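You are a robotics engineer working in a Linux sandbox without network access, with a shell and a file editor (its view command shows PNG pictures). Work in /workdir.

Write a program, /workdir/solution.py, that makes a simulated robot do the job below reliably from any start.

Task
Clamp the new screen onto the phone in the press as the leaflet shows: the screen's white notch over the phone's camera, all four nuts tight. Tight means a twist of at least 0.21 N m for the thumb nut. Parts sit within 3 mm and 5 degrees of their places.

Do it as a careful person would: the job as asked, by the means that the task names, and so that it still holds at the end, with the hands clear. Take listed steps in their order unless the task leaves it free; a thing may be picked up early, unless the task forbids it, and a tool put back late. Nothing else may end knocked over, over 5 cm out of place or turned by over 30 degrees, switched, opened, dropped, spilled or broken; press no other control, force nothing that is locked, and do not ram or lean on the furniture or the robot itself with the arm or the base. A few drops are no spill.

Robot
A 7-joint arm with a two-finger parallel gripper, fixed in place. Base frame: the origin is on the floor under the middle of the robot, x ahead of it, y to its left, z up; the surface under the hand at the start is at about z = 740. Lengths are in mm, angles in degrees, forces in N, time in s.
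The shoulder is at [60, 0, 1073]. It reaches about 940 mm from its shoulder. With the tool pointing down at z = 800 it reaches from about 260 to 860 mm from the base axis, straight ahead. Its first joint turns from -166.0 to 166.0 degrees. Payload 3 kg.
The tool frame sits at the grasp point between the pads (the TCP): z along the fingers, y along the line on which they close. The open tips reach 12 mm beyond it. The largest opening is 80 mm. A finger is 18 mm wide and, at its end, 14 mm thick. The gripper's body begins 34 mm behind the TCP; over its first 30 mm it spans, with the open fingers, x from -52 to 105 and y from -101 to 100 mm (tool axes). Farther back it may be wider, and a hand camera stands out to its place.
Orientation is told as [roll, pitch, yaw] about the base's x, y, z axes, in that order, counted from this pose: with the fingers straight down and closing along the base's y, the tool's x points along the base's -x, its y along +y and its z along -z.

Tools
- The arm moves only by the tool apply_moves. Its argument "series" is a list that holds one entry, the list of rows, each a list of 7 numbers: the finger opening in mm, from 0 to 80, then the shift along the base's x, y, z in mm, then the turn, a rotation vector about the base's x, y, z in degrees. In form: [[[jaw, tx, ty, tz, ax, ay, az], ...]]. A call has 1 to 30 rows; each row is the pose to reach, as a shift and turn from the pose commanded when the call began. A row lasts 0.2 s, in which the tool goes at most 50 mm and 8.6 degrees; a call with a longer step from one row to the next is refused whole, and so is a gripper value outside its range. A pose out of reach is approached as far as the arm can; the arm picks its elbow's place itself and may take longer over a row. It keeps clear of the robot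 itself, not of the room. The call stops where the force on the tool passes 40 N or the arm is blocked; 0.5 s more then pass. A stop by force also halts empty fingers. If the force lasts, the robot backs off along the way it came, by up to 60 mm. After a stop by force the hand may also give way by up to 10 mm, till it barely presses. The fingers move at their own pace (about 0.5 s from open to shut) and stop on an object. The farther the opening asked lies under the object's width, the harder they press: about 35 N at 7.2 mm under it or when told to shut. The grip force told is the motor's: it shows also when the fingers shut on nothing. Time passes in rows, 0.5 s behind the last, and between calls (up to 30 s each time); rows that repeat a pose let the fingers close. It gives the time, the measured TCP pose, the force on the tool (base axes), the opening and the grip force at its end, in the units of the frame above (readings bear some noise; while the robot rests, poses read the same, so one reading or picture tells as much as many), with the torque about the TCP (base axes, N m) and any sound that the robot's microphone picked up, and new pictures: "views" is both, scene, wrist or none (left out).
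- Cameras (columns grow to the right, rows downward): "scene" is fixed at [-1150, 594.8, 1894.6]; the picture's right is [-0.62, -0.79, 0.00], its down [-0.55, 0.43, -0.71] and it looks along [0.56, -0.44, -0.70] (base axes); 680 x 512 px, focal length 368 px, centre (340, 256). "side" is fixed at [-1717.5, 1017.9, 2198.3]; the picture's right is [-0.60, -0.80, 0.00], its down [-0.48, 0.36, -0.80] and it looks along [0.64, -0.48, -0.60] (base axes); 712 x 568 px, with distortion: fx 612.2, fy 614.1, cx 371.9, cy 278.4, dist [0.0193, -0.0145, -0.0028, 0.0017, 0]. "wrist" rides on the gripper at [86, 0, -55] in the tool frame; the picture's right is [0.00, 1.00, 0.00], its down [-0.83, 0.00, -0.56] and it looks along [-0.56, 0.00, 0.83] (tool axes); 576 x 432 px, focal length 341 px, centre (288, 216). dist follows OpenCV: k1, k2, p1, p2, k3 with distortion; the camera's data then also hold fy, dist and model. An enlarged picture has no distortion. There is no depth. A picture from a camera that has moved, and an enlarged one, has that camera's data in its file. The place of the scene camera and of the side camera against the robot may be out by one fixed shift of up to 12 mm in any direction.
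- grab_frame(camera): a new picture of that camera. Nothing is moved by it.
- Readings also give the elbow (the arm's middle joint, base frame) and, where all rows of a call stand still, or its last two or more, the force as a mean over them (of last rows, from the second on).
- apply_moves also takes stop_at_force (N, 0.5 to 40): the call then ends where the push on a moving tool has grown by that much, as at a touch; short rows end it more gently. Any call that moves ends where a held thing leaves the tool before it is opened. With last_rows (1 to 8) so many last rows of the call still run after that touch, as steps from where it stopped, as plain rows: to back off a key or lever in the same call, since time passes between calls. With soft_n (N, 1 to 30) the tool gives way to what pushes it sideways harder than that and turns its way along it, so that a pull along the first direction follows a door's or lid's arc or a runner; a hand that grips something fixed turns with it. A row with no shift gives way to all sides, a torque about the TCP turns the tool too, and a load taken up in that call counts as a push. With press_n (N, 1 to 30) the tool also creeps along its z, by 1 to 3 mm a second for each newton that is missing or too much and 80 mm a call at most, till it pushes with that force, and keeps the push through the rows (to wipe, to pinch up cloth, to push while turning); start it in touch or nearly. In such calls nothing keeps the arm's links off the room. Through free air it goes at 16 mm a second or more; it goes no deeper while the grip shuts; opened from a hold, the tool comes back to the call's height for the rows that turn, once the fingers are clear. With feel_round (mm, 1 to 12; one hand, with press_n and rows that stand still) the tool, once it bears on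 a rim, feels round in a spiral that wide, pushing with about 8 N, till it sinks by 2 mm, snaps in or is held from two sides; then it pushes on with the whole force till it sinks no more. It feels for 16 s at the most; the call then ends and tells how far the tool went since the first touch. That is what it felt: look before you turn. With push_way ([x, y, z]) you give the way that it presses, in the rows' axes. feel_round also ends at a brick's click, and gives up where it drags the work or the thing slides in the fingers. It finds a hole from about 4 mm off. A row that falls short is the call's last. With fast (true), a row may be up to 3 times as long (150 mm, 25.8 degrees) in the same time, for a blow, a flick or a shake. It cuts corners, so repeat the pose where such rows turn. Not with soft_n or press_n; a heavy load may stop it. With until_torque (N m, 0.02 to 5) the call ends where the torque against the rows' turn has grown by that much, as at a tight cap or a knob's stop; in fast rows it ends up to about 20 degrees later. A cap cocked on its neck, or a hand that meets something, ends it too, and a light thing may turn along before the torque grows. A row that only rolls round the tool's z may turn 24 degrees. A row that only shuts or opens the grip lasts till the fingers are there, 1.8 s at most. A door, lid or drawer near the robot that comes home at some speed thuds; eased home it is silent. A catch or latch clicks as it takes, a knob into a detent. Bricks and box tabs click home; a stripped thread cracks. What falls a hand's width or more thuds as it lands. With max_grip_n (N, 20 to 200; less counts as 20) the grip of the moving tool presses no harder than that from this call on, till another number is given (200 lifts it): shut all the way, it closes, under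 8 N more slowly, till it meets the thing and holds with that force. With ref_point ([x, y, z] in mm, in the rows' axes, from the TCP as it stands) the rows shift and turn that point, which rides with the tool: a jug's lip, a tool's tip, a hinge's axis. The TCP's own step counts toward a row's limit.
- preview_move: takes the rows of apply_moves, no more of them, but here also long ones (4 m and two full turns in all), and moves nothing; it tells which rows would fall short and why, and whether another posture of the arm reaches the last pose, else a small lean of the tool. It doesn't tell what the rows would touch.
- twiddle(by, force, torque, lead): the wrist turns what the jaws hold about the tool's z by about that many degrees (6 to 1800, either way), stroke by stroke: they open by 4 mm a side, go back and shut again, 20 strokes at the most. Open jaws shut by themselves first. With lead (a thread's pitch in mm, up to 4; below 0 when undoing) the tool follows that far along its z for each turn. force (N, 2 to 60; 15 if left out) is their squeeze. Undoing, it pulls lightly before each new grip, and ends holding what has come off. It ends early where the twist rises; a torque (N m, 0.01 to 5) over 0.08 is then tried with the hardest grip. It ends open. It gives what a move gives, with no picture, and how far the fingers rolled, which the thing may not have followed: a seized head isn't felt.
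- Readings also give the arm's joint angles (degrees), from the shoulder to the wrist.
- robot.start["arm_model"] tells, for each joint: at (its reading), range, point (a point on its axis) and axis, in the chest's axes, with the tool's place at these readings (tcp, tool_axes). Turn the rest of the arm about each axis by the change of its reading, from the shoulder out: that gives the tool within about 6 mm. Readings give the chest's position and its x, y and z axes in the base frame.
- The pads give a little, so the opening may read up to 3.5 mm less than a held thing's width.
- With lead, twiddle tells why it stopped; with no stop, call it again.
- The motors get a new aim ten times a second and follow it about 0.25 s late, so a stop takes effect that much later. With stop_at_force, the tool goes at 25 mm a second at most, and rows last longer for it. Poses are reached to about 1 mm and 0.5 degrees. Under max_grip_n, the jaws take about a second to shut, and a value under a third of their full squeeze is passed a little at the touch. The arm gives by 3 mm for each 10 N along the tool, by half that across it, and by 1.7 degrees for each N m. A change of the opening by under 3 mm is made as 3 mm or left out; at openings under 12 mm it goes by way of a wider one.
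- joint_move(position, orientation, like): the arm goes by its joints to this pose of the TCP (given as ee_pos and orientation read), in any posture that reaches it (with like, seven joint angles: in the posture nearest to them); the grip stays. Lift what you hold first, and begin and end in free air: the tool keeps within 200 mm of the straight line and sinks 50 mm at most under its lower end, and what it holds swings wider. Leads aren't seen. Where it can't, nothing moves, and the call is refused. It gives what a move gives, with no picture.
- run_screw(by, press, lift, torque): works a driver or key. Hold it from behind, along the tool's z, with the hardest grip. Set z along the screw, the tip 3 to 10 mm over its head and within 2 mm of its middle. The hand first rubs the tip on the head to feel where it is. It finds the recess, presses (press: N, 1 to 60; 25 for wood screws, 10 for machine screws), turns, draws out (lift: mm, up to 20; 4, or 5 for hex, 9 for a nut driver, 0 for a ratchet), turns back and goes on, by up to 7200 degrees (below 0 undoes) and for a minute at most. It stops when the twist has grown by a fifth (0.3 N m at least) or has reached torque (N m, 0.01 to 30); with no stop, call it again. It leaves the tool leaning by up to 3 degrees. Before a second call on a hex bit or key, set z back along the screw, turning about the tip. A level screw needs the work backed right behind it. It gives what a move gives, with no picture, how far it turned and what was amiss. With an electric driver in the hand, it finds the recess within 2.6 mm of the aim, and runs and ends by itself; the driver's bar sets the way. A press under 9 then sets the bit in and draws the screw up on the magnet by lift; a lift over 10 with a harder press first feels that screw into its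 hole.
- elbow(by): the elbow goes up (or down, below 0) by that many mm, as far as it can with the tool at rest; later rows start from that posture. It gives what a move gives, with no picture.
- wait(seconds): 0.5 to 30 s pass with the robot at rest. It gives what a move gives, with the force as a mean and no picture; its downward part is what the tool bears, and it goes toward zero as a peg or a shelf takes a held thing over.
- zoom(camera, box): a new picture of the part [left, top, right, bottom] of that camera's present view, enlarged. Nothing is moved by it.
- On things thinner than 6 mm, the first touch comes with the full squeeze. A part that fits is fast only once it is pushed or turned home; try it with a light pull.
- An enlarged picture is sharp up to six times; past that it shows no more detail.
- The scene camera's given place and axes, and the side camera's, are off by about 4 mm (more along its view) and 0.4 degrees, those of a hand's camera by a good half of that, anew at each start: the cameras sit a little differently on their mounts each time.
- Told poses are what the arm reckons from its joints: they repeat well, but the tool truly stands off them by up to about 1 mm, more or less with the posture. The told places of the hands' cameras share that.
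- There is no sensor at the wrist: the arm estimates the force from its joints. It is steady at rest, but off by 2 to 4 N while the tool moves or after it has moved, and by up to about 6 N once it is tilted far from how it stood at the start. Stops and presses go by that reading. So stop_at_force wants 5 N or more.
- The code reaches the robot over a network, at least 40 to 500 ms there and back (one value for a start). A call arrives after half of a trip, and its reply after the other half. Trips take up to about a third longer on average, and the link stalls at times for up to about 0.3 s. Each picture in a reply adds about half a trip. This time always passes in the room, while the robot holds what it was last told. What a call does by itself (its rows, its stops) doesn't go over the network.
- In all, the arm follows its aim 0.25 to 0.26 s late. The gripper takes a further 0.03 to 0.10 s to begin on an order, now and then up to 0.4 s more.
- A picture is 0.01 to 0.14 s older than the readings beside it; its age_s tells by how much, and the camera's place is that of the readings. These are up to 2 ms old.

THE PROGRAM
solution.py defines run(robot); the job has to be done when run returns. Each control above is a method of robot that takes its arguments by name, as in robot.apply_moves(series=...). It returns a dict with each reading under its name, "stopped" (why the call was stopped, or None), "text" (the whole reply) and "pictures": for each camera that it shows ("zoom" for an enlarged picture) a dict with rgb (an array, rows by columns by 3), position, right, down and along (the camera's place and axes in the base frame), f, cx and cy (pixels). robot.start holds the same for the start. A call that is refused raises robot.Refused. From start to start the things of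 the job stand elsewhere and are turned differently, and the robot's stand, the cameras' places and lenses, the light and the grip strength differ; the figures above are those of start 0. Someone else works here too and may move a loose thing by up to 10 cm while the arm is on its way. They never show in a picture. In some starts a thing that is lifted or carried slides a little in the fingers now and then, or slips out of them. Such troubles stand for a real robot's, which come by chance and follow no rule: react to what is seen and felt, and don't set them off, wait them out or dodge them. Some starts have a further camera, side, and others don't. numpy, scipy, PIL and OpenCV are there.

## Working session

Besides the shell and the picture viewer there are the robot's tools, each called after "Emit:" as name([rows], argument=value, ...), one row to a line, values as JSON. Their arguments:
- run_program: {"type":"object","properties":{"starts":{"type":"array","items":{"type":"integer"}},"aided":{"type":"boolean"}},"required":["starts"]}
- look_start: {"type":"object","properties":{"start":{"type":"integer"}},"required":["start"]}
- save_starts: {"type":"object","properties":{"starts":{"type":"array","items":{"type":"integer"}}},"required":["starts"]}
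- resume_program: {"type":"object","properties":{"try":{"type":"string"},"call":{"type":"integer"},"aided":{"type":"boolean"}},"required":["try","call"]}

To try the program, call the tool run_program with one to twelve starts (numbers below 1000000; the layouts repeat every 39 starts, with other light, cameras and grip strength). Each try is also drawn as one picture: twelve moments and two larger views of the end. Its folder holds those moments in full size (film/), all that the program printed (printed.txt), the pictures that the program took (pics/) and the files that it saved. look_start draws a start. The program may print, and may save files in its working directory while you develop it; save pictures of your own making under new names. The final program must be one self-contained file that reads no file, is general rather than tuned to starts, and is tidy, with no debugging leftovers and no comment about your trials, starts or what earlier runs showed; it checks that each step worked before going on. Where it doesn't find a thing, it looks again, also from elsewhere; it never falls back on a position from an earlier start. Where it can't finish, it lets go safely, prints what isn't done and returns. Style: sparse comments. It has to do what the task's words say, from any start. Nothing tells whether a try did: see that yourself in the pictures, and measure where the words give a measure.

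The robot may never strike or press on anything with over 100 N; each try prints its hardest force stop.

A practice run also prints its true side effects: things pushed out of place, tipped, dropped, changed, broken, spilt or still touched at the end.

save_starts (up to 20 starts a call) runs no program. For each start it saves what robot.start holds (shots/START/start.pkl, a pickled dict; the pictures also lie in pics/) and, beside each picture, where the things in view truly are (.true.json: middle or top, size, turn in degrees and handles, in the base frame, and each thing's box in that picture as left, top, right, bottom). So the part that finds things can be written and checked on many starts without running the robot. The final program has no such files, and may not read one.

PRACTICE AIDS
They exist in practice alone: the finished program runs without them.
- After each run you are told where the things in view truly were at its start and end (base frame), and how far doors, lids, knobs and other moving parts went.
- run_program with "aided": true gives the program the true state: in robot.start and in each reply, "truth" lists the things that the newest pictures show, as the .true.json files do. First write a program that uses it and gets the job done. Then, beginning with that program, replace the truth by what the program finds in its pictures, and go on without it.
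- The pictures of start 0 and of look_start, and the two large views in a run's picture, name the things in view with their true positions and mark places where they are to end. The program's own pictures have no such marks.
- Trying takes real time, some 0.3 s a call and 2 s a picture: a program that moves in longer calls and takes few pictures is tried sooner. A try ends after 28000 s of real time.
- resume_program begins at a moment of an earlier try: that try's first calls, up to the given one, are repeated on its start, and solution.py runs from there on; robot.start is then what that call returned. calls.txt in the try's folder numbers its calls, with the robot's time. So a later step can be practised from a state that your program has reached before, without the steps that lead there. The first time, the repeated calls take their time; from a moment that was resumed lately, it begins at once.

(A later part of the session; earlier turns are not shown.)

```bash
cd /workdir && sed -n 1,300p src/e_job.py
```

```text
# Moving and finding things

KIT = {GUIDE: 4, PHONE: 1, SCREEN: 1, PAD: 1, BRIDGE: 2, NUT: 4}


def persist(step, failure, tries):
    """Repeats a step until it returns something true."""
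    for _ in range(tries):
        try:
            result = step()
            if result:
                return result
        except Mishap as mishap:
            print(f"Trying again: {mishap}.")
    raise Stuck(failure)


class Bench:
    """What is known of the things on the bench, and the looking that keeps it up to date."""

    def __init__(self, robot):
        self.robot, self.arm = robot, Arm(robot)
        self.mat = self.leaflet = self.rests = self.base = None
        self.loose = []
        self.built = []  # posed in the base's frame
        self.held, self.held_width = None, 0.0  # posed in the tool frame
        self.trail = None  # where a part went astray

    @property
    def press(self):
        built = [Thing(part.shape, self.base.pose @ part.pose) for part in self.built]
        return [self.base] + built if self.base else []

    def others(self, *but):
        return [thing for thing in [self.leaflet, self.rests] + self.press + self.loose if thing and thing not in but]

    def space(self, *but):
        return Space(self.mat, self.others(*but))

    def missing(self, shape):
        return KIT[shape] - sum(thing.shape is shape for thing in self.loose + self.built + [self.held] if thing)

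    def floor_under(self, thing):
        """The height of what a part lies on, and whether that is even."""
        top = self.mat.pose[2, 3]
        if off_mat(self.mat, thing.corners).any():
            return top - MAT_HEIGHT, False
        on_rests = thing.shape is SCREEN and self.rests and np.hypot(*(thing.middle - self.rests.middle)[:2]) < 12
        return top + (REST_HEIGHT if on_rests else 0), True

    def check_hold(self):
        arm = self.arm
        if self.held and (arm.width < self.held_width - 5 or "left the tool" in (arm.reply["stopped"] or "")):
            note('text', f'SLIP {arm.tool[:3, 3]} w {arm.width} {arm.reply["stopped"]}')
            name, self.trail, self.held = self.held.shape.name, apply(arm.tool, self.held.middle), None
            arm.move(raised(arm.aim, 50), pace=15.0)
            raise Mishap(f"the {name} slipped out of the fingers")

    def travel(self, goal):
        """Goes to the goal over whatever stands between."""
        arm, space, floor = self.arm, self.space(), self.mat.pose[2, 3]
        boxes = hand_blocks(max(arm.jaw, arm.width))
        if self.held:
            boxes = np.vstack([boxes, [np.c_[self.held.corners.min(0), self.held.corners.max(0) + (0, 0, 6)]]])
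        lifts, most, stops = (0, 15, 30, 50, 80, 130, 200), -np.inf, None
        for first, last, detour in sorted(product(lifts, lifts, (0, 90, -90)), key=lambda way: np.abs(way).sum()):
            way = [raised(arm.aim, first), raised(goal, last)]
            if detour:
                path = route(way)
                middle = path[len(path) // 2]
                way.insert(1, shifted(middle, turn(z=bearing(middle[:3, 3] - SHOULDER)) @ (detour, 0, 0)))
            room = 7.0
            for tool in way[:1] + route(way, 20):
                reach = wrist_distance(tool)
                room = min(room, reach - 198, 725 - reach, lowest(tool, boxes) - floor, space.gaps(tool, boxes).min())
                if room <= most:
                    break
            else:
                most, stops = room, way
                if room == 7.0:
                    break
        if most < 7: note('text', f'TIGHT PATH {most:.1f}')
        if most <= 0:
            stops = [raised(arm.aim, 60), hand(self.mat.middle + (0, 0, 300), bearing(self.mat.pose[:3, 1])),
                     raised(goal, 100)]
        moved = arm.move(*stops, goal, pace=22.0 if self.held else 40.0)
        self.check_hold()
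        if not moved or max(apart(arm.tool, goal)) > 4:
            note('short', goal)
            arm.move(raised(arm.aim, 60), pace=15.0)
            raise Mishap("the hand did not get where it was sent")

    def look(self, target, distance, points=None, lean=15, heading=None):
        """Takes a picture of the target from a place that is free and in reach."""
        space, options = self.space(), []
        wanted = bearing(-self.arm.tool[:3, 0]) if heading is None else heading
        for swing, slant, scale in product(range(-180, 180, 20), range(-20, 31, 10), (1, 0.85)):
            tool = viewpoint(target, distance * scale, wanted + swing, lean + slant, 12 if self.held else CAMERA_LEAN)
            cost = 3 * strain(tool) + abs(swing) / (90 if heading is None else 30) + abs(slant) / 15 + 5 * (1 - scale)
            options.append((cost, tool))
        for cost, tool in sorted(options, key=lambda option: option[0]):
            if cost < np.inf and space.gaps(tool, hand_blocks(80)).min() > 25:
                if not self.held:
                    self.arm.jaw = 80.0
                self.travel(tool)
                break
        return self.arm.picture(points)

    def scan(self, distance=480, lean=10):
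        """Pictures of the whole mat."""
        stations = [-330, -110, 110, 330]
        if apply(inverse(self.mat.pose), self.arm.tool[:3, 3])[0] > 0:
            stations.reverse()
        return [self.look(apply(self.mat.pose, (x, 0, 0)), distance,
                          apply(self.mat.pose, block((x - 160, x + 160), (-230, 230), (0,))),
                          lean, bearing(self.mat.pose[:3, 1])) for x in stations]

    def survey(self):
        """Finds the mat, the leaflet, the base and the parts, and calibrates the camera on the base."""
        for mat in self.likely_mats():
            self.set_mat(mat)
            poster = self.look(apply(self.mat.pose, (0, 260, 90)), 500, None, 35, bearing(self.mat.pose[:3, 1]))
            views = self.scan()
            mat = best_of(candidates(MAT, views + [poster], self.mat.pose, (160, 60), mat.pose[2, 3], 1)) or mat
            self.set_mat(fit(mat, views, (5, 5, FIXED, FIXED, FIXED, 0.7)))
            if self.find_base(views, self.mat.pose, MAT_SIZE):
                break
        else:
            raise Mishap("the press was not seen")
        guesses = [self.mat.pose @ pose((x, y, -MAT_HEIGHT), yaw=yaw)
                   for x, y, yaw in product((-100, -35, 30, 95), (200, 220, 240), (-6, 0, 6))]
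        leaflet = best_of(fit(Thing(LEAFLET, guess), [poster], (20, 10, FIXED, 0.3, FIXED, 3),
                              axes=self.mat.pose[:3, :3]) for guess in guesses)
        if leaflet.match > 0.5:
            self.leaflet = leaflet
        persist(self.calibrate_camera, "the camera could not be calibrated", 3)
        self.find_parts(views, self.mat.pose, MAT_SIZE + 70)
        for thing in self.loose:
            if thing.shape is SCREEN and abs(thing.bottom - self.mat.pose[2, 3] - REST_HEIGHT) < 4:
                self.rests = Thing(RESTS, raised(thing.pose, self.mat.pose[2, 3] + REST_HEIGHT - thing.bottom))
        return True

    def likely_mats(self):
        arm, top, start = self.arm, BENCH_Z + MAT_HEIGHT, self.robot.start
        home, area = np.add(start["ee_pos"], (0, 0, 80)), pose((*start["ee_pos"][:2], 0))
        views = [View(start["pictures"][name], tool_of(start), start["gripper_width"]) for name in ("scene", "wrist")]
        yield from candidates(MAT, views, area, (480, 480), top, 1)
        for swing in (-40, 40, 120):
            arm.move(hand(home, bearing(home - SHOULDER) + swing))
            views.append(arm.picture())
        yield from candidates(MAT, views, area, (480, 480), top, 2)

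    def set_mat(self, mat):
        """Takes the mat with its y axis away from the robot, and the leaflet as close behind it."""
        if mat.pose[:3, 1] @ (mat.middle - SHOULDER) < 0:
            mat.pose = mat.pose @ pose(yaw=180)
        self.mat, self.leaflet = mat, Thing(LEAFLET, mat.pose @ pose((0, 200, -MAT_HEIGHT)))

    def calibrate_camera(self):
        out = bearing(self.base.middle - SHOULDER)
        stands = ((-60, 10, 300), (-30, 38, 230), (30, 12, 230), (75, 38, 300), (120, 15, 280))
        views = [self.look(self.base.middle, distance, self.base.corners, lean, out + swing)
                 for swing, lean, distance in stands]
        if not calibrate(self.base, views):
            self.relocate_base()
        self.mat.pose[2, 3] = self.base.pose[2, 3]
        return True

    def fit_base(self, frame, views, spread):
        guides = [part for part in self.built if part.shape is GUIDE]
        covers = [Thing(part.shape, frame @ part.pose) for part in self.built if part not in guides]
        if self.held:
            covers.append(Thing(self.held.shape, self.arm.tool @ self.held.pose))
        seen = fit(Thing(with_parts(BASE, guides), frame), views, spread, covers)
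        return Thing(BASE, seen.pose, seen.match)

    def confirm_base(self, views):
        """Tells whether the pictures show the press where it was, and refines its pose."""
        for spread, enough in (((0.7, 0.7, 0.5, FIXED, FIXED, 0.4), 0.65), ((3, 3, 1, FIXED, FIXED, 2), 0.58)):
            base = self.fit_base(self.base.pose, views, spread)
            note('base', base, self.base)
            if base.match > enough:
                self.base = base
                return True
        return False

    def find_base(self, views, area, half):
        frames = [guess.pose for guess in candidates(BASE, views, area, half, self.mat.pose[2, 3], 3)]
        if self.base:
            frames = [frame @ pose(yaw=180 * (frame[:3, 0] @ self.base.pose[:3, 0] < 0))
                      for frame in frames + [self.base.pose]]
        base = best_of(self.fit_base(frame, views, (3, 3, 1, FIXED, FIXED, 2)) for frame in frames)
        if base is None or base.match < 0.58:
            return False
        self.base = base
        return True

    def relocate_base(self):
        """Looks for the press anew; whatever was under way has to begin again."""
        if not (self.find_base([self.look(self.base.middle, 380)], self.base.pose, (130, 130))
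                or self.find_base(self.circle_round(self.base.middle), self.base.pose, (130, 130))
                or self.find_base(self.scan(), self.mat.pose, MAT_SIZE)):
            raise Stuck("the press was lost from sight")
        raise Mishap("the press was not seen where it had been")

    def circle_round(self, place):
        """Pictures of a place from three sides."""
        out, place = bearing(place - SHOULDER), np.r_[place[:2], self.mat.pose[2, 3] + 15]
        return [self.look(place, 330, place + block((-90, 90), (-90, 90), (0,)), 22, out + swing)
                for swing in (-70, 35, 140)]

    def find_parts(self, views, area, half, hunches=()):
        """Renews what is known of the loose parts, as far as the pictures show them."""
        guesses = [thing for thing in self.loose if any(view.shows(thing) for view in views)]
        self.loose = [thing for thing in self.loose if thing not in guesses]
        for shape, rest in [(shape, 0) for shape in KIT] + [(SCREEN, REST_HEIGHT)]:
            count = KIT[shape] - sum(part.shape is shape for part in self.built)
            if count:
                guesses += candidates(shape, views, area, half, self.mat.pose[2, 3] + rest, count + 2)
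        press = self.press
        found = [recognise(guess, views, press, *self.floor_under(guess)) for guess in guesses + list(hunches)
                 if any(view.shows(guess) for view in views)]
        found.sort(key=lambda thing: -thing.merit)
        for spare, thing in product((False, True), found):
            wanted = self.missing(thing.shape) > 0 and thing.match > 0.65
            if ((wanted or spare and thing.match > 0.85 and not off_mat(self.mat, [thing.middle], 20).any())
                    and not any(thing.clashes(other) for other in self.loose)
                    and not any(thing.overlaps(other, -1) for other in press + [self.leaflet])):
                self.loose.append(thing)
        note('parts', self.loose)

    def search(self, shape, place, seats):
        """Looks round a place for a part that may lie anyhow, even in its seat."""
        views = self.circle_round(place)
        if any(view.shows(self.base) for view in views):
            self.find_base(views, self.base.pose, (130, 130))
        others = self.others()
        hunches = [fit(guess, views, (2, 2, 2, 3, 3, 3), others)
                   for guess in tumbled(shape, views, place, self.mat.pose[2, 3], others)]
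        hunches = sorted(hunches, key=lambda thing: -thing.merit)[:3]
        note('parts', hunches)
        self.find_parts(views, pose(place), (170, 170),
                        hunches + [Thing(shape, self.base.pose @ seat) for seat in seats[:4]])

    def search_all(self, shape, seats):
        """Goes over the whole mat, ever more closely, until a part of this kind turns up."""
        stations = [self.base.middle] + list(apply(self.mat.pose, block(range(-360, 361, 144), (-90, 90), (0,))))
        for step in [(480, 10), (400, 30)] + stations:
            if len(step) == 2:
                views = self.scan(*step)
                self.find_base(views, self.mat.pose, MAT_SIZE)
                self.find_parts(views, self.mat.pose, MAT_SIZE + 70)
            else:
                self.search(shape, step, seats)
            if any(thing.shape is shape for thing in self.loose):
                return
        raise Stuck(f"no {shape.name} was found")

    def find(self, shape, seats):
        """The loose part of this kind that lies nearest to the press, freshly seen with what lies round it."""
        fresh = self.trail is not None
        if fresh:
            place, self.trail = self.trail, None
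            self.search(shape, place, seats)
        if not any(thing.shape is shape for thing in self.loose):
            self.search_all(shape, seats)
        thing = min((thing for thing in self.loose if thing.shape is shape),
                    key=lambda thing: np.linalg.norm(thing.middle - self.base.middle))
        if fresh and np.linalg.norm((thing.middle - place)[:2]) < 120:
            return thing
        view = self.look(thing.middle, 290)
        if view.shows(self.base):
            self.find_base([view], self.base.pose, (130, 130))
        self.find_parts([view], pose(thing.middle), (170, 170))
        if thing in self.loose:
            self.loose.remove(thing)
        seen = [other for other in self.loose if other.shape is shape and view.shows(other)]
        nearest = min(seen, key=lambda other: np.linalg.norm(other.middle - thing.middle), default=None)
        if nearest is None or self.missing(shape) > 0 and np.linalg.norm(nearest.middle - thing.middle) > 15:
            self.trail = thing.middle
            raise Mishap(f"the {shape.name} was not seen where it had been")
        return nearest


# The job

# The height on the base at which each part meets what guides it.
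RIMS = {GUIDE: PEG_TOP, PHONE: 32, SCREEN: 32, PAD: 32, BRIDGE: STUD_TOP, NUT: STUD_TOP}
NUT_SEAT = PLATE + BRIDGE.height
SNUG, TIGHT = 0.15, 0.33  # N m


def over(tool, height):
    """A pose above the tool's from which it gets there without moving along the line of its fingers' closing."""
    return shifted(tool, height * ((0, 0, 1) - tool[2, 1] * tool[:3, 1]))


class Job(Bench):
```

```bash
cd /workdir && sed -n 300,600p src/e_job.py; cat dev/hooks.py dev/h3.py dev/h7.py; cat dev/v4.py
```

```text
class Job(Bench):
    """The handling of the parts."""

    def seat_costs(self, shape, seats, space):
        """Each grasp with the cost of seating the part from it."""
        placed = [self.base.pose @ seat for seat in seats]
        return [(grasp, grasp.cost + space.seating(shape, grasp.tool, grasp.width, placed)[0])
                for grasp in grasps(shape)]

    def options(self, thing, direct):
        """The grasps for a part as it lies, each with the cost of all that follows."""
        anew = min(cost for _, cost in direct) + REGRASP_COST
        found = [(grasp, min(cost, grasp.cost + anew)) for grasp, cost in direct if tilt(thing.pose) < 50]
        if tilt(thing.pose) > 15 or thing.bottom > self.mat.pose[2, 3] + PLATE - 2:
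            for grasp in odd_grasps(thing):
                parking = min((way[0] for way in stances(thing.shape, grasp.tool, grasp.width)), default=np.inf)
                found.append((grasp, grasp.cost + anew + parking))
        return found

    def fetch(self, thing, seats):
        """Picks a part up, if possible so that it can be seated with the same grip."""
        space = self.space(thing)
        direct = self.seat_costs(thing.shape, seats, space)
        for _ in range(3):
            plan = space.best_grasp(thing, self.options(thing, direct))
            note('plan', thing, plan)
            if plan.grasp is None:
                return self.draw_aside(thing, space)
            if self.hover(thing, plan):
                break
        self.close_on(thing, plan, space)
        self.loose.remove(thing)
        self.held, self.held_width = Thing(thing.shape, inverse(self.arm.tool) @ thing.pose), self.arm.width
        self.arm.move(raised(self.arm.aim, 15), pace=5.0, stop_at_force=20)
        self.check_hold()

    def hover(self, thing, plan):
        """Brings the hand over a part and looks again; tells whether it lies as was thought."""
        self.arm.jaw = plan.opening
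        self.travel(over(thing.pose @ plan.grasp.tool, 50))
        seen = recognise(thing, [self.arm.picture(thing.corners)], self.others(thing), *self.floor_under(thing))
        note('hover', seen, thing)
        if seen.match < 0.6:
            raise Mishap(f"the {thing.shape.name} is not where it was")
        distance, angle = apart(seen.pose, thing.pose)
        thing.pose = seen.pose
        return distance < 4 and angle < 5

    def close_on(self, thing, plan, space):
        arm, tool = self.arm, thing.pose @ plan.grasp.tool
        if arm.move(over(tool, 40), pace=15.0) and arm.move(over(tool, 10), pace=5.0, stop_at_force=12):
            arm.creep(tool)
        note('down', tool)
        if apart(arm.tool, tool)[0] < 2.5:
            if thing.shape is SCREEN and space.headroom(tool, hand_blocks(plan.opening)) < 2:
                arm.press(4)
            arm.grip(0)
            note('gripped', tool)
            if -5.5 < arm.width - plan.grasp.width < 3:
                return
            arm.grip(plan.opening)
        arm.move(over(tool, 50), pace=15.0)
        self.loose.remove(thing)
        self.trail = thing.middle
        raise Mishap(f"the fingers did not get hold of the {thing.shape.name}")

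    def draw_aside(self, thing, space):
        """Bears lightly on a part that is too far off or hemmed in, and draws it to where it can be taken."""
        arm, shape, ways = self.arm, thing.shape, []
        top = apply(thing.pose, (*PINCHES[shape][0][0][:2], shape.height))
        inward, upright = bearing(SHOULDER - top), [(grasp, grasp.cost) for grasp in grasps(shape)]
        tool = min((pinch(top, inward + flip, pitch) for flip, pitch in product((0, 180), range(-40, 41, 8))),
                   key=lambda tool: space.cost(tool, 0) + (180 - tilt(tool)) / 10)
        for swing in range(0, 360, 30):
            for length in range(10, 71, 10):
                shift = turn(z=inward + swing) @ (length, 0, 0)
                moved = Thing(shape, shifted(thing.pose, shift))
                if (space.cost(shifted(tool, shift), 0) == np.inf
                        or space.room_for(moved) < min(6, space.room_for(thing) - 0.5)):
                    break
                cost = min(space.best_grasp(moved, upright).cost, 80 + 30 * np.cos(np.radians(180 - swing)) * length / 70)
                ways.append((cost + length / 40 + 3 * off_mat(self.mat, moved.corners).any(), shift))
        cost, shift = min(ways, key=lambda way: way[0], default=(np.inf, None))
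        if cost > 78:
            raise Stuck(f"there is no way to take the {shape.name}")
        note('text', f'DRAW {shift} tilt {tilt(tool):.0f} cost {cost:.1f}')
        arm.jaw = 0.0
        self.travel(raised(tool, 25))
        arm.move(raised(tool, 2), pace=5.0, stop_at_force=9)
        arm.press(5)
        note('pressed', tool)
        arm.move(shifted(arm.aim, shift), pace=4.0, press_n=5, push_way=[0, 0, -1])
        note('drawn', tool)
        thing.pose = shifted(thing.pose, shift)
        arm.move(raised(arm.aim, 40), pace=10.0)

    def measure_hold(self):
        """Sees how the part lies in the fingers."""
        arm, shape = self.arm, self.held.shape
        guess = Thing(pad_shape(arm.width) if shape is PAD else shape, arm.tool @ self.held.pose)
        views, axes = [arm.picture(np.vstack([guess.corners, guess.corners - (0, 0, 10)]))], arm.tool[:3, :3]
        seen = best_of(fit(guess, views, spread, axes=axes) for spread in ((1,) * 6, (2, 2, 2, 3, 3, 3)))
        slid = best_of(fit(Thing(guess.shape, raised(guess.pose, -drop)), views, (1.5, 1, 2.5, 1.5, lean, 1.5), axes=axes)
                       for drop, lean in product((4, 8, 12), (3, 8)))
        seen = fit(slid if slid.match > seen.match + 0.04 else seen, views, (1,) * 6, axes=axes)
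        note('held', seen, guess)
        if seen.match > 0.5:
            self.held.pose = inverse(arm.tool) @ seen.pose

    def let_go(self):
        arm = self.arm
        thing, self.held = Thing(self.held.shape, arm.tool @ self.held.pose), None
        arm.grip(self.held_width + 8)
        arm.move(raised(arm.aim, 15), pace=5.0)
        arm.move(raised(arm.aim, 35), pace=15.0)
        return thing

    def park(self, options):
        """Lays the held part down, upright if it can, on a free spot where one of the grasps can be had."""
        arm, shape, space = self.arm, self.held.shape, self.space()
        tool, here = inverse(self.held.pose), arm.tool[:3, 3]
        _, release, rest = min(stances(shape, tool, self.held_width), key=lambda way: way[0],
                               default=(0, None, None))
        if rest is None:
            rest = release = pose((0, 0, -Thing(shape, arm.tool @ self.held.pose).bottom)) @ pose(
                (-here[0], -here[1], 0)) @ arm.tool @ self.held.pose
        spots = [self.mat.pose @ pose((x, y, 0), yaw=yaw)
                 for x, y, yaw in product(range(-360, 361, 30), range(-120, 121, 30), range(0, 360, 30))]
        spots.sort(key=lambda spot: 40 * strain(spot @ release @ tool) + np.linalg.norm(spot[:3, 3] - here) / 5)
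        for margin, spot in product((28, 8), spots):
            laid = Thing(shape, spot @ rest)
            if (space.room_for(laid) > margin and space.cost(spot @ release @ tool, self.held_width + 8) < 75 / margin
                    and (tilt(laid.pose) > 5 or space.best_grasp(laid, options).cost < 100 / margin)):
                break
        else:
            raise Stuck(f"there is no free spot for the {shape.name}")
        note('park', laid, laid)
        self.travel(raised(spot @ release @ tool, 25))
        self.measure_hold()
        sunk = Thing(shape, arm.tool @ self.held.pose).bottom - Thing(shape, spot @ release).bottom
        arm.creep(raised(arm.aim, -min(sunk, 26)))
        self.check_hold()
        self.let_go()
        if shape in (PAD, NUT) and tilt(laid.pose) > 175:
            laid.pose = laid.pose @ pose((0, 0, shape.height), turn(x=180))
        self.loose.append(laid)

    def insert(self, seat):
        """Lowers the held part onto its seat, giving way sideways and feeling round if it catches."""
        arm, shape = self.arm, self.held.shape

        def at(height):
            return raised(self.base.pose @ seat @ inverse(self.held.pose), height - seat[2, 3])

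        self.travel(at(STUD_TOP + 14))
        self.measure_hold()
        if not self.confirm_base([arm.picture(self.base.corners)]):
            self.relocate_base()
        tool, placed = inverse(self.held.pose), self.base.pose @ seat
        if self.space().seating(shape, tool, self.held_width, [placed])[0] == np.inf:
            raise Mishap(f"the {shape.name} has moved in the fingers")
        goal = landing(placed, tool)
        if arm.move(at(STUD_TOP + 8), at(RIMS[shape] + 3), pace=5.0, stop_at_force=12):
            arm.move(raised(goal, -1.5 * (shape is not SCREEN)), pace=1.2, soft_n=3, stop_at_force=14)
        note('seated', goal)
        self.check_hold()
        if arm.tool[2, 3] > goal[2, 3] + 2.2 and shape is not NUT:
            arm.press(8, feel_round=3)
            note('felt', goal)
            self.check_hold()
        if arm.tool[2, 3] > goal[2, 3] + 2.2:
            arm.move(raised(arm.aim, at(STUD_TOP + 14)[2, 3] - arm.aim[2, 3]), pace=5.0, stop_at_force=20)
            self.check_hold()
            raise Mishap(f"the {shape.name} did not go in")

    def accept(self, thing, seats):
        """Counts a part as built in if it lies in one of the seats."""
        frame = inverse(self.base.pose) @ thing.pose
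        for seat in seats:
            distance = np.linalg.norm(thing.middle - apply(self.base.pose @ seat, thing.shape.middle))
            angle = apart(frame, seat)[1] * (0.6 if thing.shape is GUIDE else 1)
            if thing.shape is NUT:
                distance, angle = np.linalg.norm((frame - seat)[:3, 3] * (1, 1, 0.5)), tilt(frame) / 2
            if thing.match > 0.68 and distance < 2.6 and angle < 4:
                self.built.append(Thing(thing.shape, seat))
                return True
        return False

    def place(self, seats):
        """Puts the held part in a seat and checks it there, or lays it down for a better grip."""
        shape, space = self.held.shape, self.space()
        cost, number = space.seating(shape, inverse(self.held.pose), self.held_width,
                                     [self.base.pose @ seat for seat in seats])
        direct = sorted(self.seat_costs(shape, seats, space), key=lambda option: option[1])
        if cost > direct[0][1] + REGRASP_COST + 2:
            return self.park([(grasp, cost - direct[0][1]) for grasp, cost in direct[:6]])
        self.insert(seats[number])
        if shape is NUT:
            self.arm.twiddle(300, 15, SNUG)
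            self.held = None
        else:
            self.let_go()
        guess = Thing(shape, self.base.pose @ seats[number])
        frames = [guess.pose @ pose(yaw=yaw) for yaw in ((0, 180) if shape in (PHONE, SCREEN) else (0,))]
        views = [self.arm.picture(guess.corners)]
        seen = best_of(fit(Thing(shape, frame), views, (2, 2, 2, 2, 2, 3), self.press) for frame in frames)
        note('check', seen, guess)
        if not self.accept(seen, seats):
            self.trail = guess.middle
            raise Mishap(f"the {shape.name} was not seen in its seat")
        return True

    def install(self, shape, seats):
        """Brings a part of this kind to one of the seats that are still free."""
        seats = [seat for seat in seats if not any(
            part.shape is shape and apart(part.pose, seat)[0] < 20 for part in self.built)]

        def step():
            if self.held:
                return self.place(seats)
            thing = self.find(shape, seats)
            if self.accept(thing, seats):
                self.loose.remove(thing)
                return True
            return self.fetch(thing, seats)

        persist(step, f"the {shape.name} could not be put in its place", 20)
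        if sum(part.shape is shape for part in self.built) == KIT[shape]:
            self.loose = [thing for thing in self.loose if thing.shape is not shape]

    def phone_seats(self):
        """The ways round for the phone that let the wrist bring the screen the same way round."""
        seats = [pose((0, 0, PLATE), yaw=yaw) for yaw in (0, 180)]
        for screen in self.loose:
            if screen.shape is SCREEN:
                costs = [min(grasp.cost + strain(screen.pose @ grasp.tool) + strain(self.base.pose @ seat @ grasp.tool)
                             for grasp in grasps(SCREEN)) for seat in seats]
                return [seat for seat, cost in zip(seats, costs) if cost <= min(costs) + 2]
        return seats

    def reach_round(self, nut):
        """Brings the open fingers round a nut on its stud and notes its height; tells whether it is there."""
        arm = self.arm

        def above(frame, height):
            return hand(frame[:3, 3] + (0, 0, 16 + height), bearing(frame[:3, 3] - SHOULDER) + 130)

        arm.jaw = 38.0
        self.travel(above(self.base.pose @ nut.pose, 30))
        views = [arm.picture(self.base.corners)]
        if not self.confirm_base(views):
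            self.relocate_base()
        guess = Thing(NUT, self.base.pose @ nut.pose)
        seen = best_of(fit(Thing(NUT, raised(guess.pose, -drop)), views, (1, 1, 2, FIXED, FIXED, FIXED))
                       for drop in (0, (nut.pose[2, 3] - NUT_SEAT) / 2))
        note('nut', seen, guess)
        if seen.match < 0.55:
            return False
        nut.pose[2, 3] = seen.pose[2, 3] - self.base.pose[2, 3]
        note('text', f'left {nut.pose[2, 3] - NUT_SEAT:.2f}')
        if not arm.move(above(seen.pose, 0), pace=5.0, stop_at_force=12):
            arm.move(raised(arm.aim, 30))
            raise Mishap("the fingers did not get round the nut")
        return True

    def add_nut(self):
        """Puts a nut on a free stud and runs it down to the bridge."""
        seats = [pose((*STUD * way, STUD_TOP - 3), yaw=yaw) for yaw in range(0, 360, 40) for way in QUADRANTS]
        self.install(NUT, seats)
        nut, risen = self.built[-1], False

        def step():
            nonlocal risen
            if not self.reach_round(nut):
                self.trail = apply(self.base.pose, self.built.pop().middle)
                return True
            if risen and nut.pose[2, 3] < NUT_SEAT + 1.5:
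                self.arm.move(raised(self.arm.aim, 30))
                return True
            risen = self.arm.twiddle(1800, 15, SNUG)
            return False

        persist(step, "a nut does not run down its stud", 10)
        return nut in self.built

    def build(self):
        persist(self.survey, "the press was not found", 2)
        for _ in range(4):
            self.install(GUIDE, [pose((*(PEG - 6.5) * way, PLATE), yaw=bearing(way) - 45) for way in QUADRANTS])
        self.install(PHONE, self.phone_seats())
        self.install(SCREEN, [raised(self.built[-1].pose, PHONE.height)])
        self.install(PAD, [raised(self.built[-1].pose, SCREEN.height) @ pose(yaw=yaw) for yaw in (0, 180)])
        for _ in range(2):
            self.install(BRIDGE, [pose((x, 0, PLATE), yaw=yaw) for x in (-STUD[0], STUD[0]) for yaw in (90, -90)])
        for _ in range(4):
            persist(self.add_nut, "a nut does not stay on its stud", 3)
            tighten_test(self, self.built[-1])
            return


import pickle, time, builtins
np.set_printoptions(precision=2, suppress=True, legacy='1.25')
JOB = None
LOG = open('log.txt', 'w', buffering=1)
def log(*a): builtins.print(*a, file=LOG)
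def print(*a):
    log('!!', *a); builtins.print(f"[{JOB.arm.reply['t']}]", *a)
def note(tag, a=None, b=None, c=None):
    arm = JOB.arm; t = arm.reply['t']
    if tag == 'parts':
        log(f"{t} parts:", ' '.join(f"{x.shape.name.split()[-1]}{x.middle.round().astype(int).tolist()}{x.match:.2f}" + (f"/{tilt(x.pose):.0f}" if tilt(x.pose) > 3 else '') for x in a))
    elif tag == 'plan':
        g = b.grasp
        log(f"{t} PLAN {a.shape.name} cost {b.cost:.1f}", *(() if g is None else ('tips', apply(g.tool, (0, 0, 12)), 'pitch', round(180 - tilt(g.tool)), 'tilt', round(180 - tilt(a.pose @ g.tool)), 'open', b[2], 'twist', round(twist(a.pose @ g.tool)), 'wd', round(wrist_distance(a.pose @ g.tool)))))
    elif tag == 'zoom':
        global TRUTH, ZOOMS
        TRUTH = a.get('truth') or []; ZOOMS += 1
        if ZOOMS == 1: log(list(a))
    elif tag == 'text':
        log(f"{t}", a)
    elif b is None:
        log(f"{t}   {tag}: off", arm.tool[:3, 3] - a[:3, 3], rotvec(arm.tool[:3, :3] @ a[:3, :3].T), 'F', arm.reply['force'], 'w', arm.width, arm.reply['grasp_force'], 'q7', arm.reply['joint angles'][6], (arm.reply['stopped'] or '')[:70])
    else:
        log(f"{t}   {tag}: match {a.match:.2f} at", a.middle, 'moved', a.middle - b.middle, rotvec(a.pose[:3, :3] @ b.pose[:3, :3].T), truth_of(a), f'#{ZOOMS}')
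TRUTH, ZOOMS = [], 0
def truth_of(a):
    near = [x for x in TRUTH if a.shape.name.split()[-1] == x['name'].split()[-1] and np.linalg.norm(a.middle - x['centre']) < 25]
    return 'err %s yaw %d tilt %d' % (a.middle - near[0]['centre'], near[0]['yaw'], near[0]['tilt']) if near else ''

SHAPES = {s.name: s for s in (GUIDE, PHONE, SCREEN, PAD, BRIDGE, NUT, BASE, MAT, LEAFLET, RESTS)}
def save_state(job, name):
    f = lambda x: x and (x.shape.name, x.pose, x.match)
    pickle.dump(dict(mat=f(job.mat), leaflet=f(job.leaflet), rests=f(job.rests), base=f(job.base), held=f(job.held), held_width=job.held_width,
                     loose=list(map(f, job.loose)), built=list(map(f, job.built)), mount=job.arm.mount, jaw=job.arm.jaw, lens=job.arm.lens, t=job.arm.reply['t']), open(name, 'wb'))
    log('saved', name, job.arm.reply['t'])
def load_state(robot, name):
    global JOB
    d = pickle.load(open(name, 'rb')); g = lambda x: x and Thing(SHAPES[x[0]], x[1], x[2])
    robot.start['pictures'] = {'wrist': dict(rgb=np.zeros((432, 576, 3)), f=d['lens'][1], cx=288, cy=216)}
    JOB = job = Job(robot)
    job.mat, job.base, job.held = (g(d[k]) for k in ('mat', 'base', 'held')); job.leaflet, job.rests = map(g, d['fixtures'] if 'fixtures' in d else (d['leaflet'], d['rests']))
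    job.loose, job.built, job.held_width = list(map(g, d['loose'])), list(map(g, d['built'])), d['held_width']
    job.arm.mount[:] = d['mount']; job.arm.jaw = d['jaw']
    return job
_init, _install = Bench.__init__, Job.install
def init(self, robot):
    global JOB
    JOB = self; _init(self, robot)
def install(self, shape, seats):
    save_state(self, f'state{len(self.built)}.pkl'); return _install(self, shape, seats)
Job.__init__, Job.install = init, install

_note = Arm.note
def anote(self, reply, aim=None):
    s = reply.get('stopped') or ''
    if s and 'twist' not in s: log(f"{reply['t']}     stop: {s[:110]}", reply['ee_pos'], reply['force'])
    for l in reply.get('text', '').split('\n'):
        if l.startswith('sound') or 'heard' in l: log(f"{reply['t']}     {l[:150]}")
    _note(self, reply, aim)
Arm.note = anote

def tighten_test(job, nut):
    for torque in (0.25, 0.3, 0.4, 0.5, 0.7):
        job.reach_round(nut); log('torque', torque); job.arm.twiddle(45, 60, torque)
    job.reach_round(nut)

def run(robot):
    job = Job(robot)
    try:
        job.build()
    except Stuck as e:
        print('STUCK', e)
    save_state(job, 'end.pkl')

def run(robot):
    job = load_state(robot, '/workdir/runs/016_start24/state4.pkl')
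    try:
        job.install(PHONE, job.phone_seats())
    except Stuck as e:
        print('STUCK', e)
exec(open('dev/rec.py').read())
def note(*a): pass
def job_of(run,n):
    st=state(run,n); job=Job.__new__(Job)
    job.mat,job.base,job.built,job.loose,job.held=st['mat'],st['base'],st['built'],st['loose'],None
    job.leaflet,job.rests=(st['fixtures']+[None])[:2]
    return job,st
if __name__=='__main__':
  job,st=job_of('018_start15',2)
  V=[zoom('018_start15',k,80,st['mount']) for k in (23,24,25)]
  job.loose=[t for t in job.loose if t.shape is not GUIDE]
  G=tumbled(GUIDE,V,np.array([585,148,820]),746.8,job.others()); g=best_of(fit(x,V,(2,2,2,3,3,3)) for x in G)
  print(g.middle,g.match,g.pose[:3,:3],g.bottom,genuine(g,V))
  space=job.space()
  for gr in odd_grasps(g):
    w=g.pose@gr.tool; p=min((x[0] for x in stances(GUIDE,gr.tool,gr.width)),default=np.inf); b=hand_blocks(gr.width+8)
    if gr.width==20 and round(gr.cost-1-(180-tilt(w))/20,2)<.3: print(round(180-tilt(w)),round(twist(w)),round(p,1),space.taking(w,gr.width),round(space.headroom(w,b),1),space.gaps(w,b[:5]).min().round(1))
  cv2.imwrite('tmp/m.png',np.hstack([draw(v,[g],s=1) for v in V[:2]]))
```

```bash
cd /workdir && tail -32 runs/018_start24/log.txt | cut -c1-330; cat dev/tq.py; python3 dev/tq.py 018 2>&1 | tail -40 | cut -c1-220
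```

```text
663.8   base: match 0.96 at [472.39 601.5  773.38] moved [-0.18  0.05 -0.05] [ 0.  -0.  -0.2] err [ 0.39 -0.5   0.38] yaw 66 tilt 0 #68
663.8   nut: match 0.87 at [499.45 560.33 797.44] moved [-0.63 -0.26 -2.39] [-0. -0.  0.] err [0.45 0.33 0.44] yaw -95 tilt 0 #68
663.8 left -0.45
669.0   base: match 0.96 at [472.13 601.49 773.54] moved [-0.27 -0.02  0.15] [ 0.   -0.    0.01] err [ 0.13 -0.51  0.54] yaw 66 tilt 0 #69
669.0   nut: match 0.89 at [499.16 560.29 797.58] moved [-0.66 -0.29 -0.01] [-0. -0.  0.] err [0.16 0.29 0.58] yaw -95 tilt 0 #69
669.0 left -0.46
torque 0.25
683.5 ee_pos: [499.3, 560.0, 806.6] | orientation: [0.0, -0.3, 178.7] | torque: [0.05, 0.1, -0.07] | gripper_width: 42.2 | fingers rolled: 1.0 | strokes: 2 | stopped: the twist at the wrist rose to the torque asked for
688.9   base: match 0.96 at [472.66 601.06 773.31] moved [ 0.54 -0.42 -0.23] [ 0.   -0.   -0.16] err [0.66 0.06 0.31] yaw 65 tilt 0 #70
688.9   nut: match 0.88 at [499.53 559.79 797.26] moved [-0.72 -0.29 -0.08] [-0. -0.  0.] err [ 0.53 -0.21  0.26] yaw -97 tilt 0 #70
688.9 left -0.54
torque 0.3
704.2 ee_pos: [500.7, 559.4, 805.1] | orientation: [-0.1, -0.1, 179.3] | torque: [-0.12, -0.18, -0.05] | gripper_width: 42.2 | fingers rolled: 1.0 | strokes: 2 | stopped: the twist at the wrist rose to the torque asked for
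709.5   base: match 0.95 at [472.76 600.71 773.52] moved [ 0.1  -0.35  0.21] [ 0.   -0.   -0.09] err [ 0.76 -0.29  0.52] yaw 65 tilt 0 #71
709.5   nut: match 0.89 at [499.55 559.36 797.43] moved [-0.72 -0.34 -0.04] [-0. -0.  0.] err [ 0.55 -0.64  0.43] yaw -99 tilt 0 #71
709.5 left -0.59
torque 0.4
727.9 ee_pos: [499.4, 559.3, 806.0] | orientation: [-0.1, 0.0, 154.2] | torque: [-0.02, 0.03, 0.1] | gripper_width: 41.9 | fingers rolled: 45.0 | strokes: 2
733.6   base: match 0.95 at [472.9  600.62 773.48] moved [ 0.13 -0.09 -0.04] [ 0.   -0.   -0.05] err [ 0.9  -0.38  0.48] yaw 65 tilt 0 #72
733.6   nut: match 0.89 at [499.54 559.23 797.28] moved [-0.84 -0.34 -0.11] [-0.  0.  0.] err [-0.46  0.23  0.28] yaw -105 tilt 0 #72
733.6 left -0.69
torque 0.5
742.9 ee_pos: [499.2, 558.9, 806.1] | orientation: [0.3, 0.2, 136.7] | torque: [-0.12, 0.03, 0.17] | gripper_width: 41.0 | fingers rolled: 45.0 | strokes: 1
748.8   base: match 0.96 at [473.02 600.51 773.33] moved [ 0.12 -0.11 -0.15] [ 0.   -0.   -0.05] err [ 1.02 -0.49  0.33] yaw 65 tilt 0 #73
748.8   nut: match 0.91 at [499.73 559.11 797.24] moved [-0.73 -0.32  0.1 ] [-0. -0.  0.] err [-0.27  0.11  0.24] yaw -105 tilt 0 #73
748.8 left -0.59
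torque 0.7
757.8 ee_pos: [499.5, 559.3, 805.6] | orientation: [-0.1, -0.3, 137.1] | torque: [0.13, 0.02, 0.04] | gripper_width: 41.0 | fingers rolled: 45.0 | strokes: 1
763.6   base: match 0.96 at [473.13 600.3  773.43] moved [ 0.11 -0.21  0.1 ] [ 0.  -0.  -0.2] err [0.13 0.3  0.43] yaw 65 tilt 0 #74
763.6   nut: match 0.91 at [499.77 558.86 797.4 ] moved [-0.66 -0.27  0.06] [-0.  0.  0.] err [-0.23 -0.14  0.4 ] yaw -106 tilt 0 #74
763.6 left -0.53
saved end.pkl 766.1
import re,glob,sys
for f in sorted(glob.glob(f'runs/{sys.argv[1]}_*/log.txt')):
    L=open(f).read().split('\n'); out=[]; grip=None; on=False
    for l in L:
        m=re.search(r'gripped:.* w \S+ (\S+)',l)
        if m: grip=m.group(1)
        if l.startswith('torque'): out.append('| T'+l.split()[1])
        m=re.search(r'fingers rolled: (\S+) \| strokes: (\d+)',l)
        if m: out.append(f"r{float(m.group(1)):.0f}/{m.group(2)}"+('R' if 'rose' in l else '')+('!'+l.split('sound')[1][:30] if 'sound' in l else ''))
        m=re.search(r'nut: match.* yaw (\S+)',l)
        if m: out.append('y'+m.group(1))
    print(f.split('/')[1][4:],grip,' '.join(out))
start0 34.8 
start1 31.7 
start13 33.9 r300/3 y-96 r1170/7 y175 r699/6R y-160 y-160 | T0.25 r19/2R y-163 | T0.3 r20/2R y-164 | T0.4 r45/2 y-169 | T0.5 r45/2 y-175 | T0.7 r45/1 y-176
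start15 23.1 r300/3 y170 r1170/7 y80 r685/6R y105 y105 | T0.25 r2/2R y102 | T0.3 r10/2R y99 | T0.4 r45/2 y96 | T0.5 r45/1 y95 | T0.7 r45/1 y95
start16 33.8 r300/3 y78 r1160/7 y-4 r675/7R y12 y12 | T0.25 r14/2R y15 | T0.3 r15/2R y11 | T0.4 r19/2R y5 | T0.5 r45/2 y-2 | T0.7 r45/1 y-6
start19 34.0 r300/3 y-114 r1170/7 y156 r692/6R y-179 y-179 | T0.25 r1/2R y175 | T0.3 r1/2R y174 | T0.4 r9/2R y170 | T0.5 r10/2R y164 | T0.7 r45/2 y158
start2 41.2 r300/3 y83 r1160/7 y0 r682/6R y22 y22 | T0.25 r8/2R y22 | T0.3 r10/2R y17 | T0.4 r1/2R y14 | T0.5 r19/2R y8 | T0.7 r23/2R y0
start22 21.0 r300/3 y-52 r1160/7 y-123 r701/6R y-120 y-120 | T0.25 r45/2 y-123 | T0.3 r33/2R y-125 | T0.4 r45/1 y-125 | T0.5 r45/1 y-126 | T0.7 r45/1 y-127
start23 42.5 r300/3 y136 r1140/7 y68 r718/6R y76 y76 | T0.25 r2/2R y74 | T0.3 r10/2R y70 | T0.4 r11/2R y64 | T0.5 r19/2R y59 | T0.7 r45/2 y54
start24 23.2 r300/3 y-32 r1150/7 y-99 r691/6R y-95 y-95 | T0.25 r1/2R y-97 | T0.3 r1/2R y-99 | T0.4 r45/2 y-105 | T0.5 r45/1 y-105 | T0.7 r45/1 y-106
start5 43.1 r300/3 y-67 r1150/7 y-130 r723/6R y-130 y-130 | T0.25 r1/2R y-140 | T0.3 r1/2R y-149 | T0.4 r1/2R y-152 | T0.5 r1/2R y-154 | T0.7 r1/2R y-156
start9 39.2 r300/3 y112 r1160/7 y43 r701/6R y41 y41 | T0.25 r9/2R y26 | T0.3 r1/2R y25 | T0.4 r9/2R y23 | T0.5 r10/2R y19 | T0.7 r18/2R y16
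```

```bash
cd /workdir && cat dev/rec.py dev/st.py; ls runs | tail -15; ls runs/018_start1; tail -30 runs/018_start1/log.txt | cut -c1-260
```

```text
import sys,pickle,time,glob,re,json,os
exec(''.join(open(f'src/{f}.py').read() for f in ('a_geometry','b_vision','c_arm','d_plan','e_job')))
np.set_printoptions(precision=2,suppress=True,legacy='1.25') if np.__version__>='2' else np.set_printoptions(precision=2,suppress=True)
SHAPES = {s.name: s for s in (GUIDE, PHONE, SCREEN, PAD, BRIDGE, NUT, BASE, MAT, LEAFLET, RESTS)}
NOM=pose(CAMERA_AT, turn(y=-CAMERA_LEAN) @ turn(z=90))
def draw(view, things, others=(), s=2, col=(0,255,0)):
    im=cv2.resize(view.rgb[...,::-1],None,fx=s,fy=s,interpolation=cv2.INTER_CUBIC)
    for t in things:
        P=apply(t.pose,t.shape.edges[view.sees(t,others),:3])
        for u in view.project(P)[0]: cv2.circle(im,tuple(np.round(((u+.5)*s-.5)*8).astype(int).tolist()),9,col,-1,16,3)
    return im
def state(run,n):
    d=pickle.load(open(f'runs/{run}/state{n}.pkl','rb')); g=lambda x: x and Thing(SHAPES[x[0]], x[1], x[2])
    return dict(d, base=g(d['base']), mat=g(d['mat']), fixtures=[g(x) for x in d.get('fixtures') or [d['leaflet'],d.get('rests')] if x], built=list(map(g,d['built'])), loose=list(map(g,d['loose'])))
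def zoom(run,k,jaw,mount):
    f=sorted(glob.glob(f'runs/{run}/pics/*_zoom.png'),key=lambda f:int(f.split('/')[-1].split('_')[0]))[k-1]
    p=json.load(open(f[:-3]+'json')); p['rgb']=cv2.imread(f)[...,::-1].copy()
    v=View(p,np.eye(4),jaw,mount); v.tool=v.told@inverse(NOM); return v
def vec(s): return np.array(s.split(),float)
def records(run):
    n=0; shape=None
    for l in open(f'runs/{run}/log.txt'):
        if l.startswith('saved state'): n=int(re.search(r'state(\d+)',l).group(1))
        m=re.match(r'\S+ PLAN (.*) cost',l)
        if m: shape=SHAPES[m.group(1)]
        m=re.match(r'\S+\s+(\w+): match (\S+) at \[(.*?)\] moved \[(.*?)\] \[(.*?)\] (?:err \[(.*?)\] yaw (\S+) tilt (\S+))? ?#(\d+)',l)
        if m and m.group(6): yield dict(tag=m.group(1),n=n,shape=shape,match=float(m.group(2)),at=vec(m.group(3)),moved=vec(m.group(4)),rot=vec(m.group(5)),true=vec(m.group(3))-vec(m.group(6)),yaw=float(m.group(7)),tilt=float(m.group(8)),k=int(m.group(9)))
RUNS=[f.split('/')[1] for f in sorted(glob.glob('runs/014_*'))]
import re,glob,sys,collections,numpy as np
np.set_printoptions(precision=1,suppress=True,linewidth=200)
D=collections.defaultdict(list)
for f in sorted(g for a in sys.argv[1:] for g in glob.glob(f'runs/{a}_*/log.txt')):
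    shape=None
    for l in open(f):
        m=re.match(r'\S+ PLAN (.*) cost',l)
        if m: shape=m.group(1).split()[-1]
        m=re.search(r'(seated): off \[(.*?)\].* F \[(.*?)\]',l)
        if m: D[shape,'seated z'].append(float(m.group(2).split()[2]))
        m=re.search(r'(hover|held|check|base|nut): match (\S+) at \[.*?\] moved \[(.*?)\]',l)
        if m:
            D[shape,m.group(1)].append(float(m.group(2)))
            if m.group(1)=='check': D[shape,'check d'].append(np.linalg.norm(np.array(m.group(3).split(),float)))
for k in sorted(D,key=str):
    v=np.sort(D[k]); print(k,len(v),' '.join(f'{x:.2f}' for x in (v[:3].tolist()+[np.median(v)]+v[-3:].tolist())))
016_start24
016_start9
017_start24
018_start0
018_start1
018_start13
018_start15
018_start16
018_start19
018_start2
018_start22
018_start23
018_start24
018_start5
018_start9
calls.txt
end.pkl
film
film.png
log.txt
pics
printed.txt
solution.py
state0.pkl
state1.pkl
state2.pkl
state3.pkl
state4.pkl
state5.pkl
258.4   seated: off [-0.09  0.85 -0.09] [ 0.14  0.4  -0.51] F [-0.5, -2.8, 4.2] w 25.5 32.2 q7 -10.8 
263.0   check: match 0.93 at [427.27 589.71 769.11] moved [ 0.37 -0.07  0.61] [-0.08 -0.19 -0.64] err [-0.73 -1.29  1.11] yaw -9 tilt 0 #35
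saved state4.pkl 263.0
266.5 parts: bridge[263, 455, 762]0.94 nut[502, 191, 754]0.94 bridge[625, 245, 764]0.92/9 nut[562, 137, 754]0.91 nut[727, 277, 754]0.90 nut[559, 221, 754]0.87 pad[615, 423, 752]0.84 nut[-33, 888, 755]0.96/46 screen[237, 654, 751]0.92/4 phone[311, 728, 751]0.87
266.5 PLAN phone cost 4.0 tips [0.  0.  4.2] pitch 0 tilt 0 open 70 twist 68 wd 690
275.4   hover: match 1.00 at [310.44 727.25 751.16] moved [-0.83 -0.42  0.15] [-0.   -0.   -0.06] err [-0.56 -0.75  1.16] yaw -41 tilt 0 #37
281.7   down: off [ 0.16 -0.05 -0.36] [-0.08  0.07  0.09] F [1.1, -0.9, 0.9] w 70.0 0.1 q7 -55.8 
283.7   gripped: off [ 0.16 -0.15  0.04] [-0.08  0.07 -0.01] F [1.2, -1.9, 1.0] w 55.2 31.9 q7 -55.8 
290.4   held: match 1.00 at [389.02 533.27 818.79] moved [-0.27 -0.68 -0.27] [-0.31 -0.   -0.01] err [-0.98 -0.73  0.79] yaw -98 tilt 0 #38
290.4   base: match 0.89 at [390.07 533.55 773.54] moved [ 0.2  -0.38  0.04] [ 0.    0.   -0.27] err [ 0.07 -1.45  0.54] yaw -98 tilt 0 #39
300.7   seated: off [ 0.1   0.05 -0.36] [-0.22 -0.12 -0.54] F [0.1, -2.6, 3.8] w 55.2 32.1 q7 -7.2 
305.3   check: match 0.99 at [389.78 533.42 763.82] moved [-0.29 -0.13  0.78] [-0.3  -0.11 -0.62] err [-0.22 -0.58  1.82] yaw -99 tilt 0 #40
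saved state5.pkl 305.3
308.9 parts: bridge[263, 455, 762]0.94 nut[502, 191, 754]0.94 bridge[625, 245, 764]0.92/9 nut[562, 137, 754]0.91 nut[727, 277, 754]0.90 nut[559, 221, 754]0.87 pad[615, 423, 752]0.84 nut[-33, 888, 755]0.96/46 screen[238, 654, 751]0.91/6
308.9 PLAN screen cost 18.1 tips [-25.     0.     1.85] pitch 8 tilt 9 open 64 twist 60 wd 643
314.5   hover: match 0.87 at [236.41 652.83 754.27] moved [-1.25 -1.4   2.97] [ 5.35 -4.78 -1.28] err [-0.59 -1.17 -0.73] yaw -45 tilt 0 #42
314.5 PLAN screen cost 2.2 tips [ 0.   0.  -1.8] pitch 0 tilt 2 open 70 twist 59 wd 591
317.1   hover: match 0.98 at [236.38 653.3  756.1 ] moved [-0.03  0.46  1.83] [-1.96 -0.58  0.38] err [-0.62 -0.7   1.1 ] yaw -45 tilt 0 #43
323.4   down: off [-0.18  0.2  -0.2 ] [ 0.21 -0.36 -0.51] F [0.4, -1.3, 2.1] w 70.0 0.1 q7 -38.8 
325.4   gripped: off [-0.28  0.4   0.1 ] [-0.14 -0.14 -0.01] F [-0.6, -3.1, 6.5] w 53.0 31.8 q7 -39.5 
331.3 SLIP [377.6 543.7 825.8] w 0.0 stopped in row 13: the held thing left the tool; the commanded pose is now the measured one
!! Trying again: the screen slipped out of the fingers.
347.8 parts: screen[400, 571, 777]0.89/7 screen[400, 571, 777]0.88/8 screen[400, 571, 777]0.89/173
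347.8 parts: bridge[263, 455, 762]0.94 nut[502, 191, 754]0.94 bridge[625, 245, 764]0.92/9 nut[562, 137, 754]0.91 nut[727, 277, 754]0.90 nut[559, 221, 754]0.87 pad[615, 423, 752]0.84 nut[-33, 888, 755]0.96/46 screen[400, 571, 777]0.90/7
347.8 PLAN screen cost 20.7 tips [-47.69  -0.    -0.98] pitch 9 tilt 3 open 70 twist 34 wd 623
364.3   hover: match 0.89 at [399.47 571.6  774.29] moved [-0.73  0.82 -2.6 ] [ 2.44 -2.14 -0.16] err [-0.53 -0.4  -1.71] yaw -84 tilt 7 #47
370.3   down: off [-0.11 -0.16  0.69] [ 0.07 -0.07  0.22] F [0.8, -1.3, 1.7] w 70.0 0.1 q7 -19.2 
372.3   gripped: off [-0.41 -0.16  0.59] [-0.04  0.01 -0.28] F [0.4, -1.6, 2.7] w 53.2 31.7 q7 -18.9 
!! STUCK there is no free spot for the screen
saved end.pkl 373.9
```

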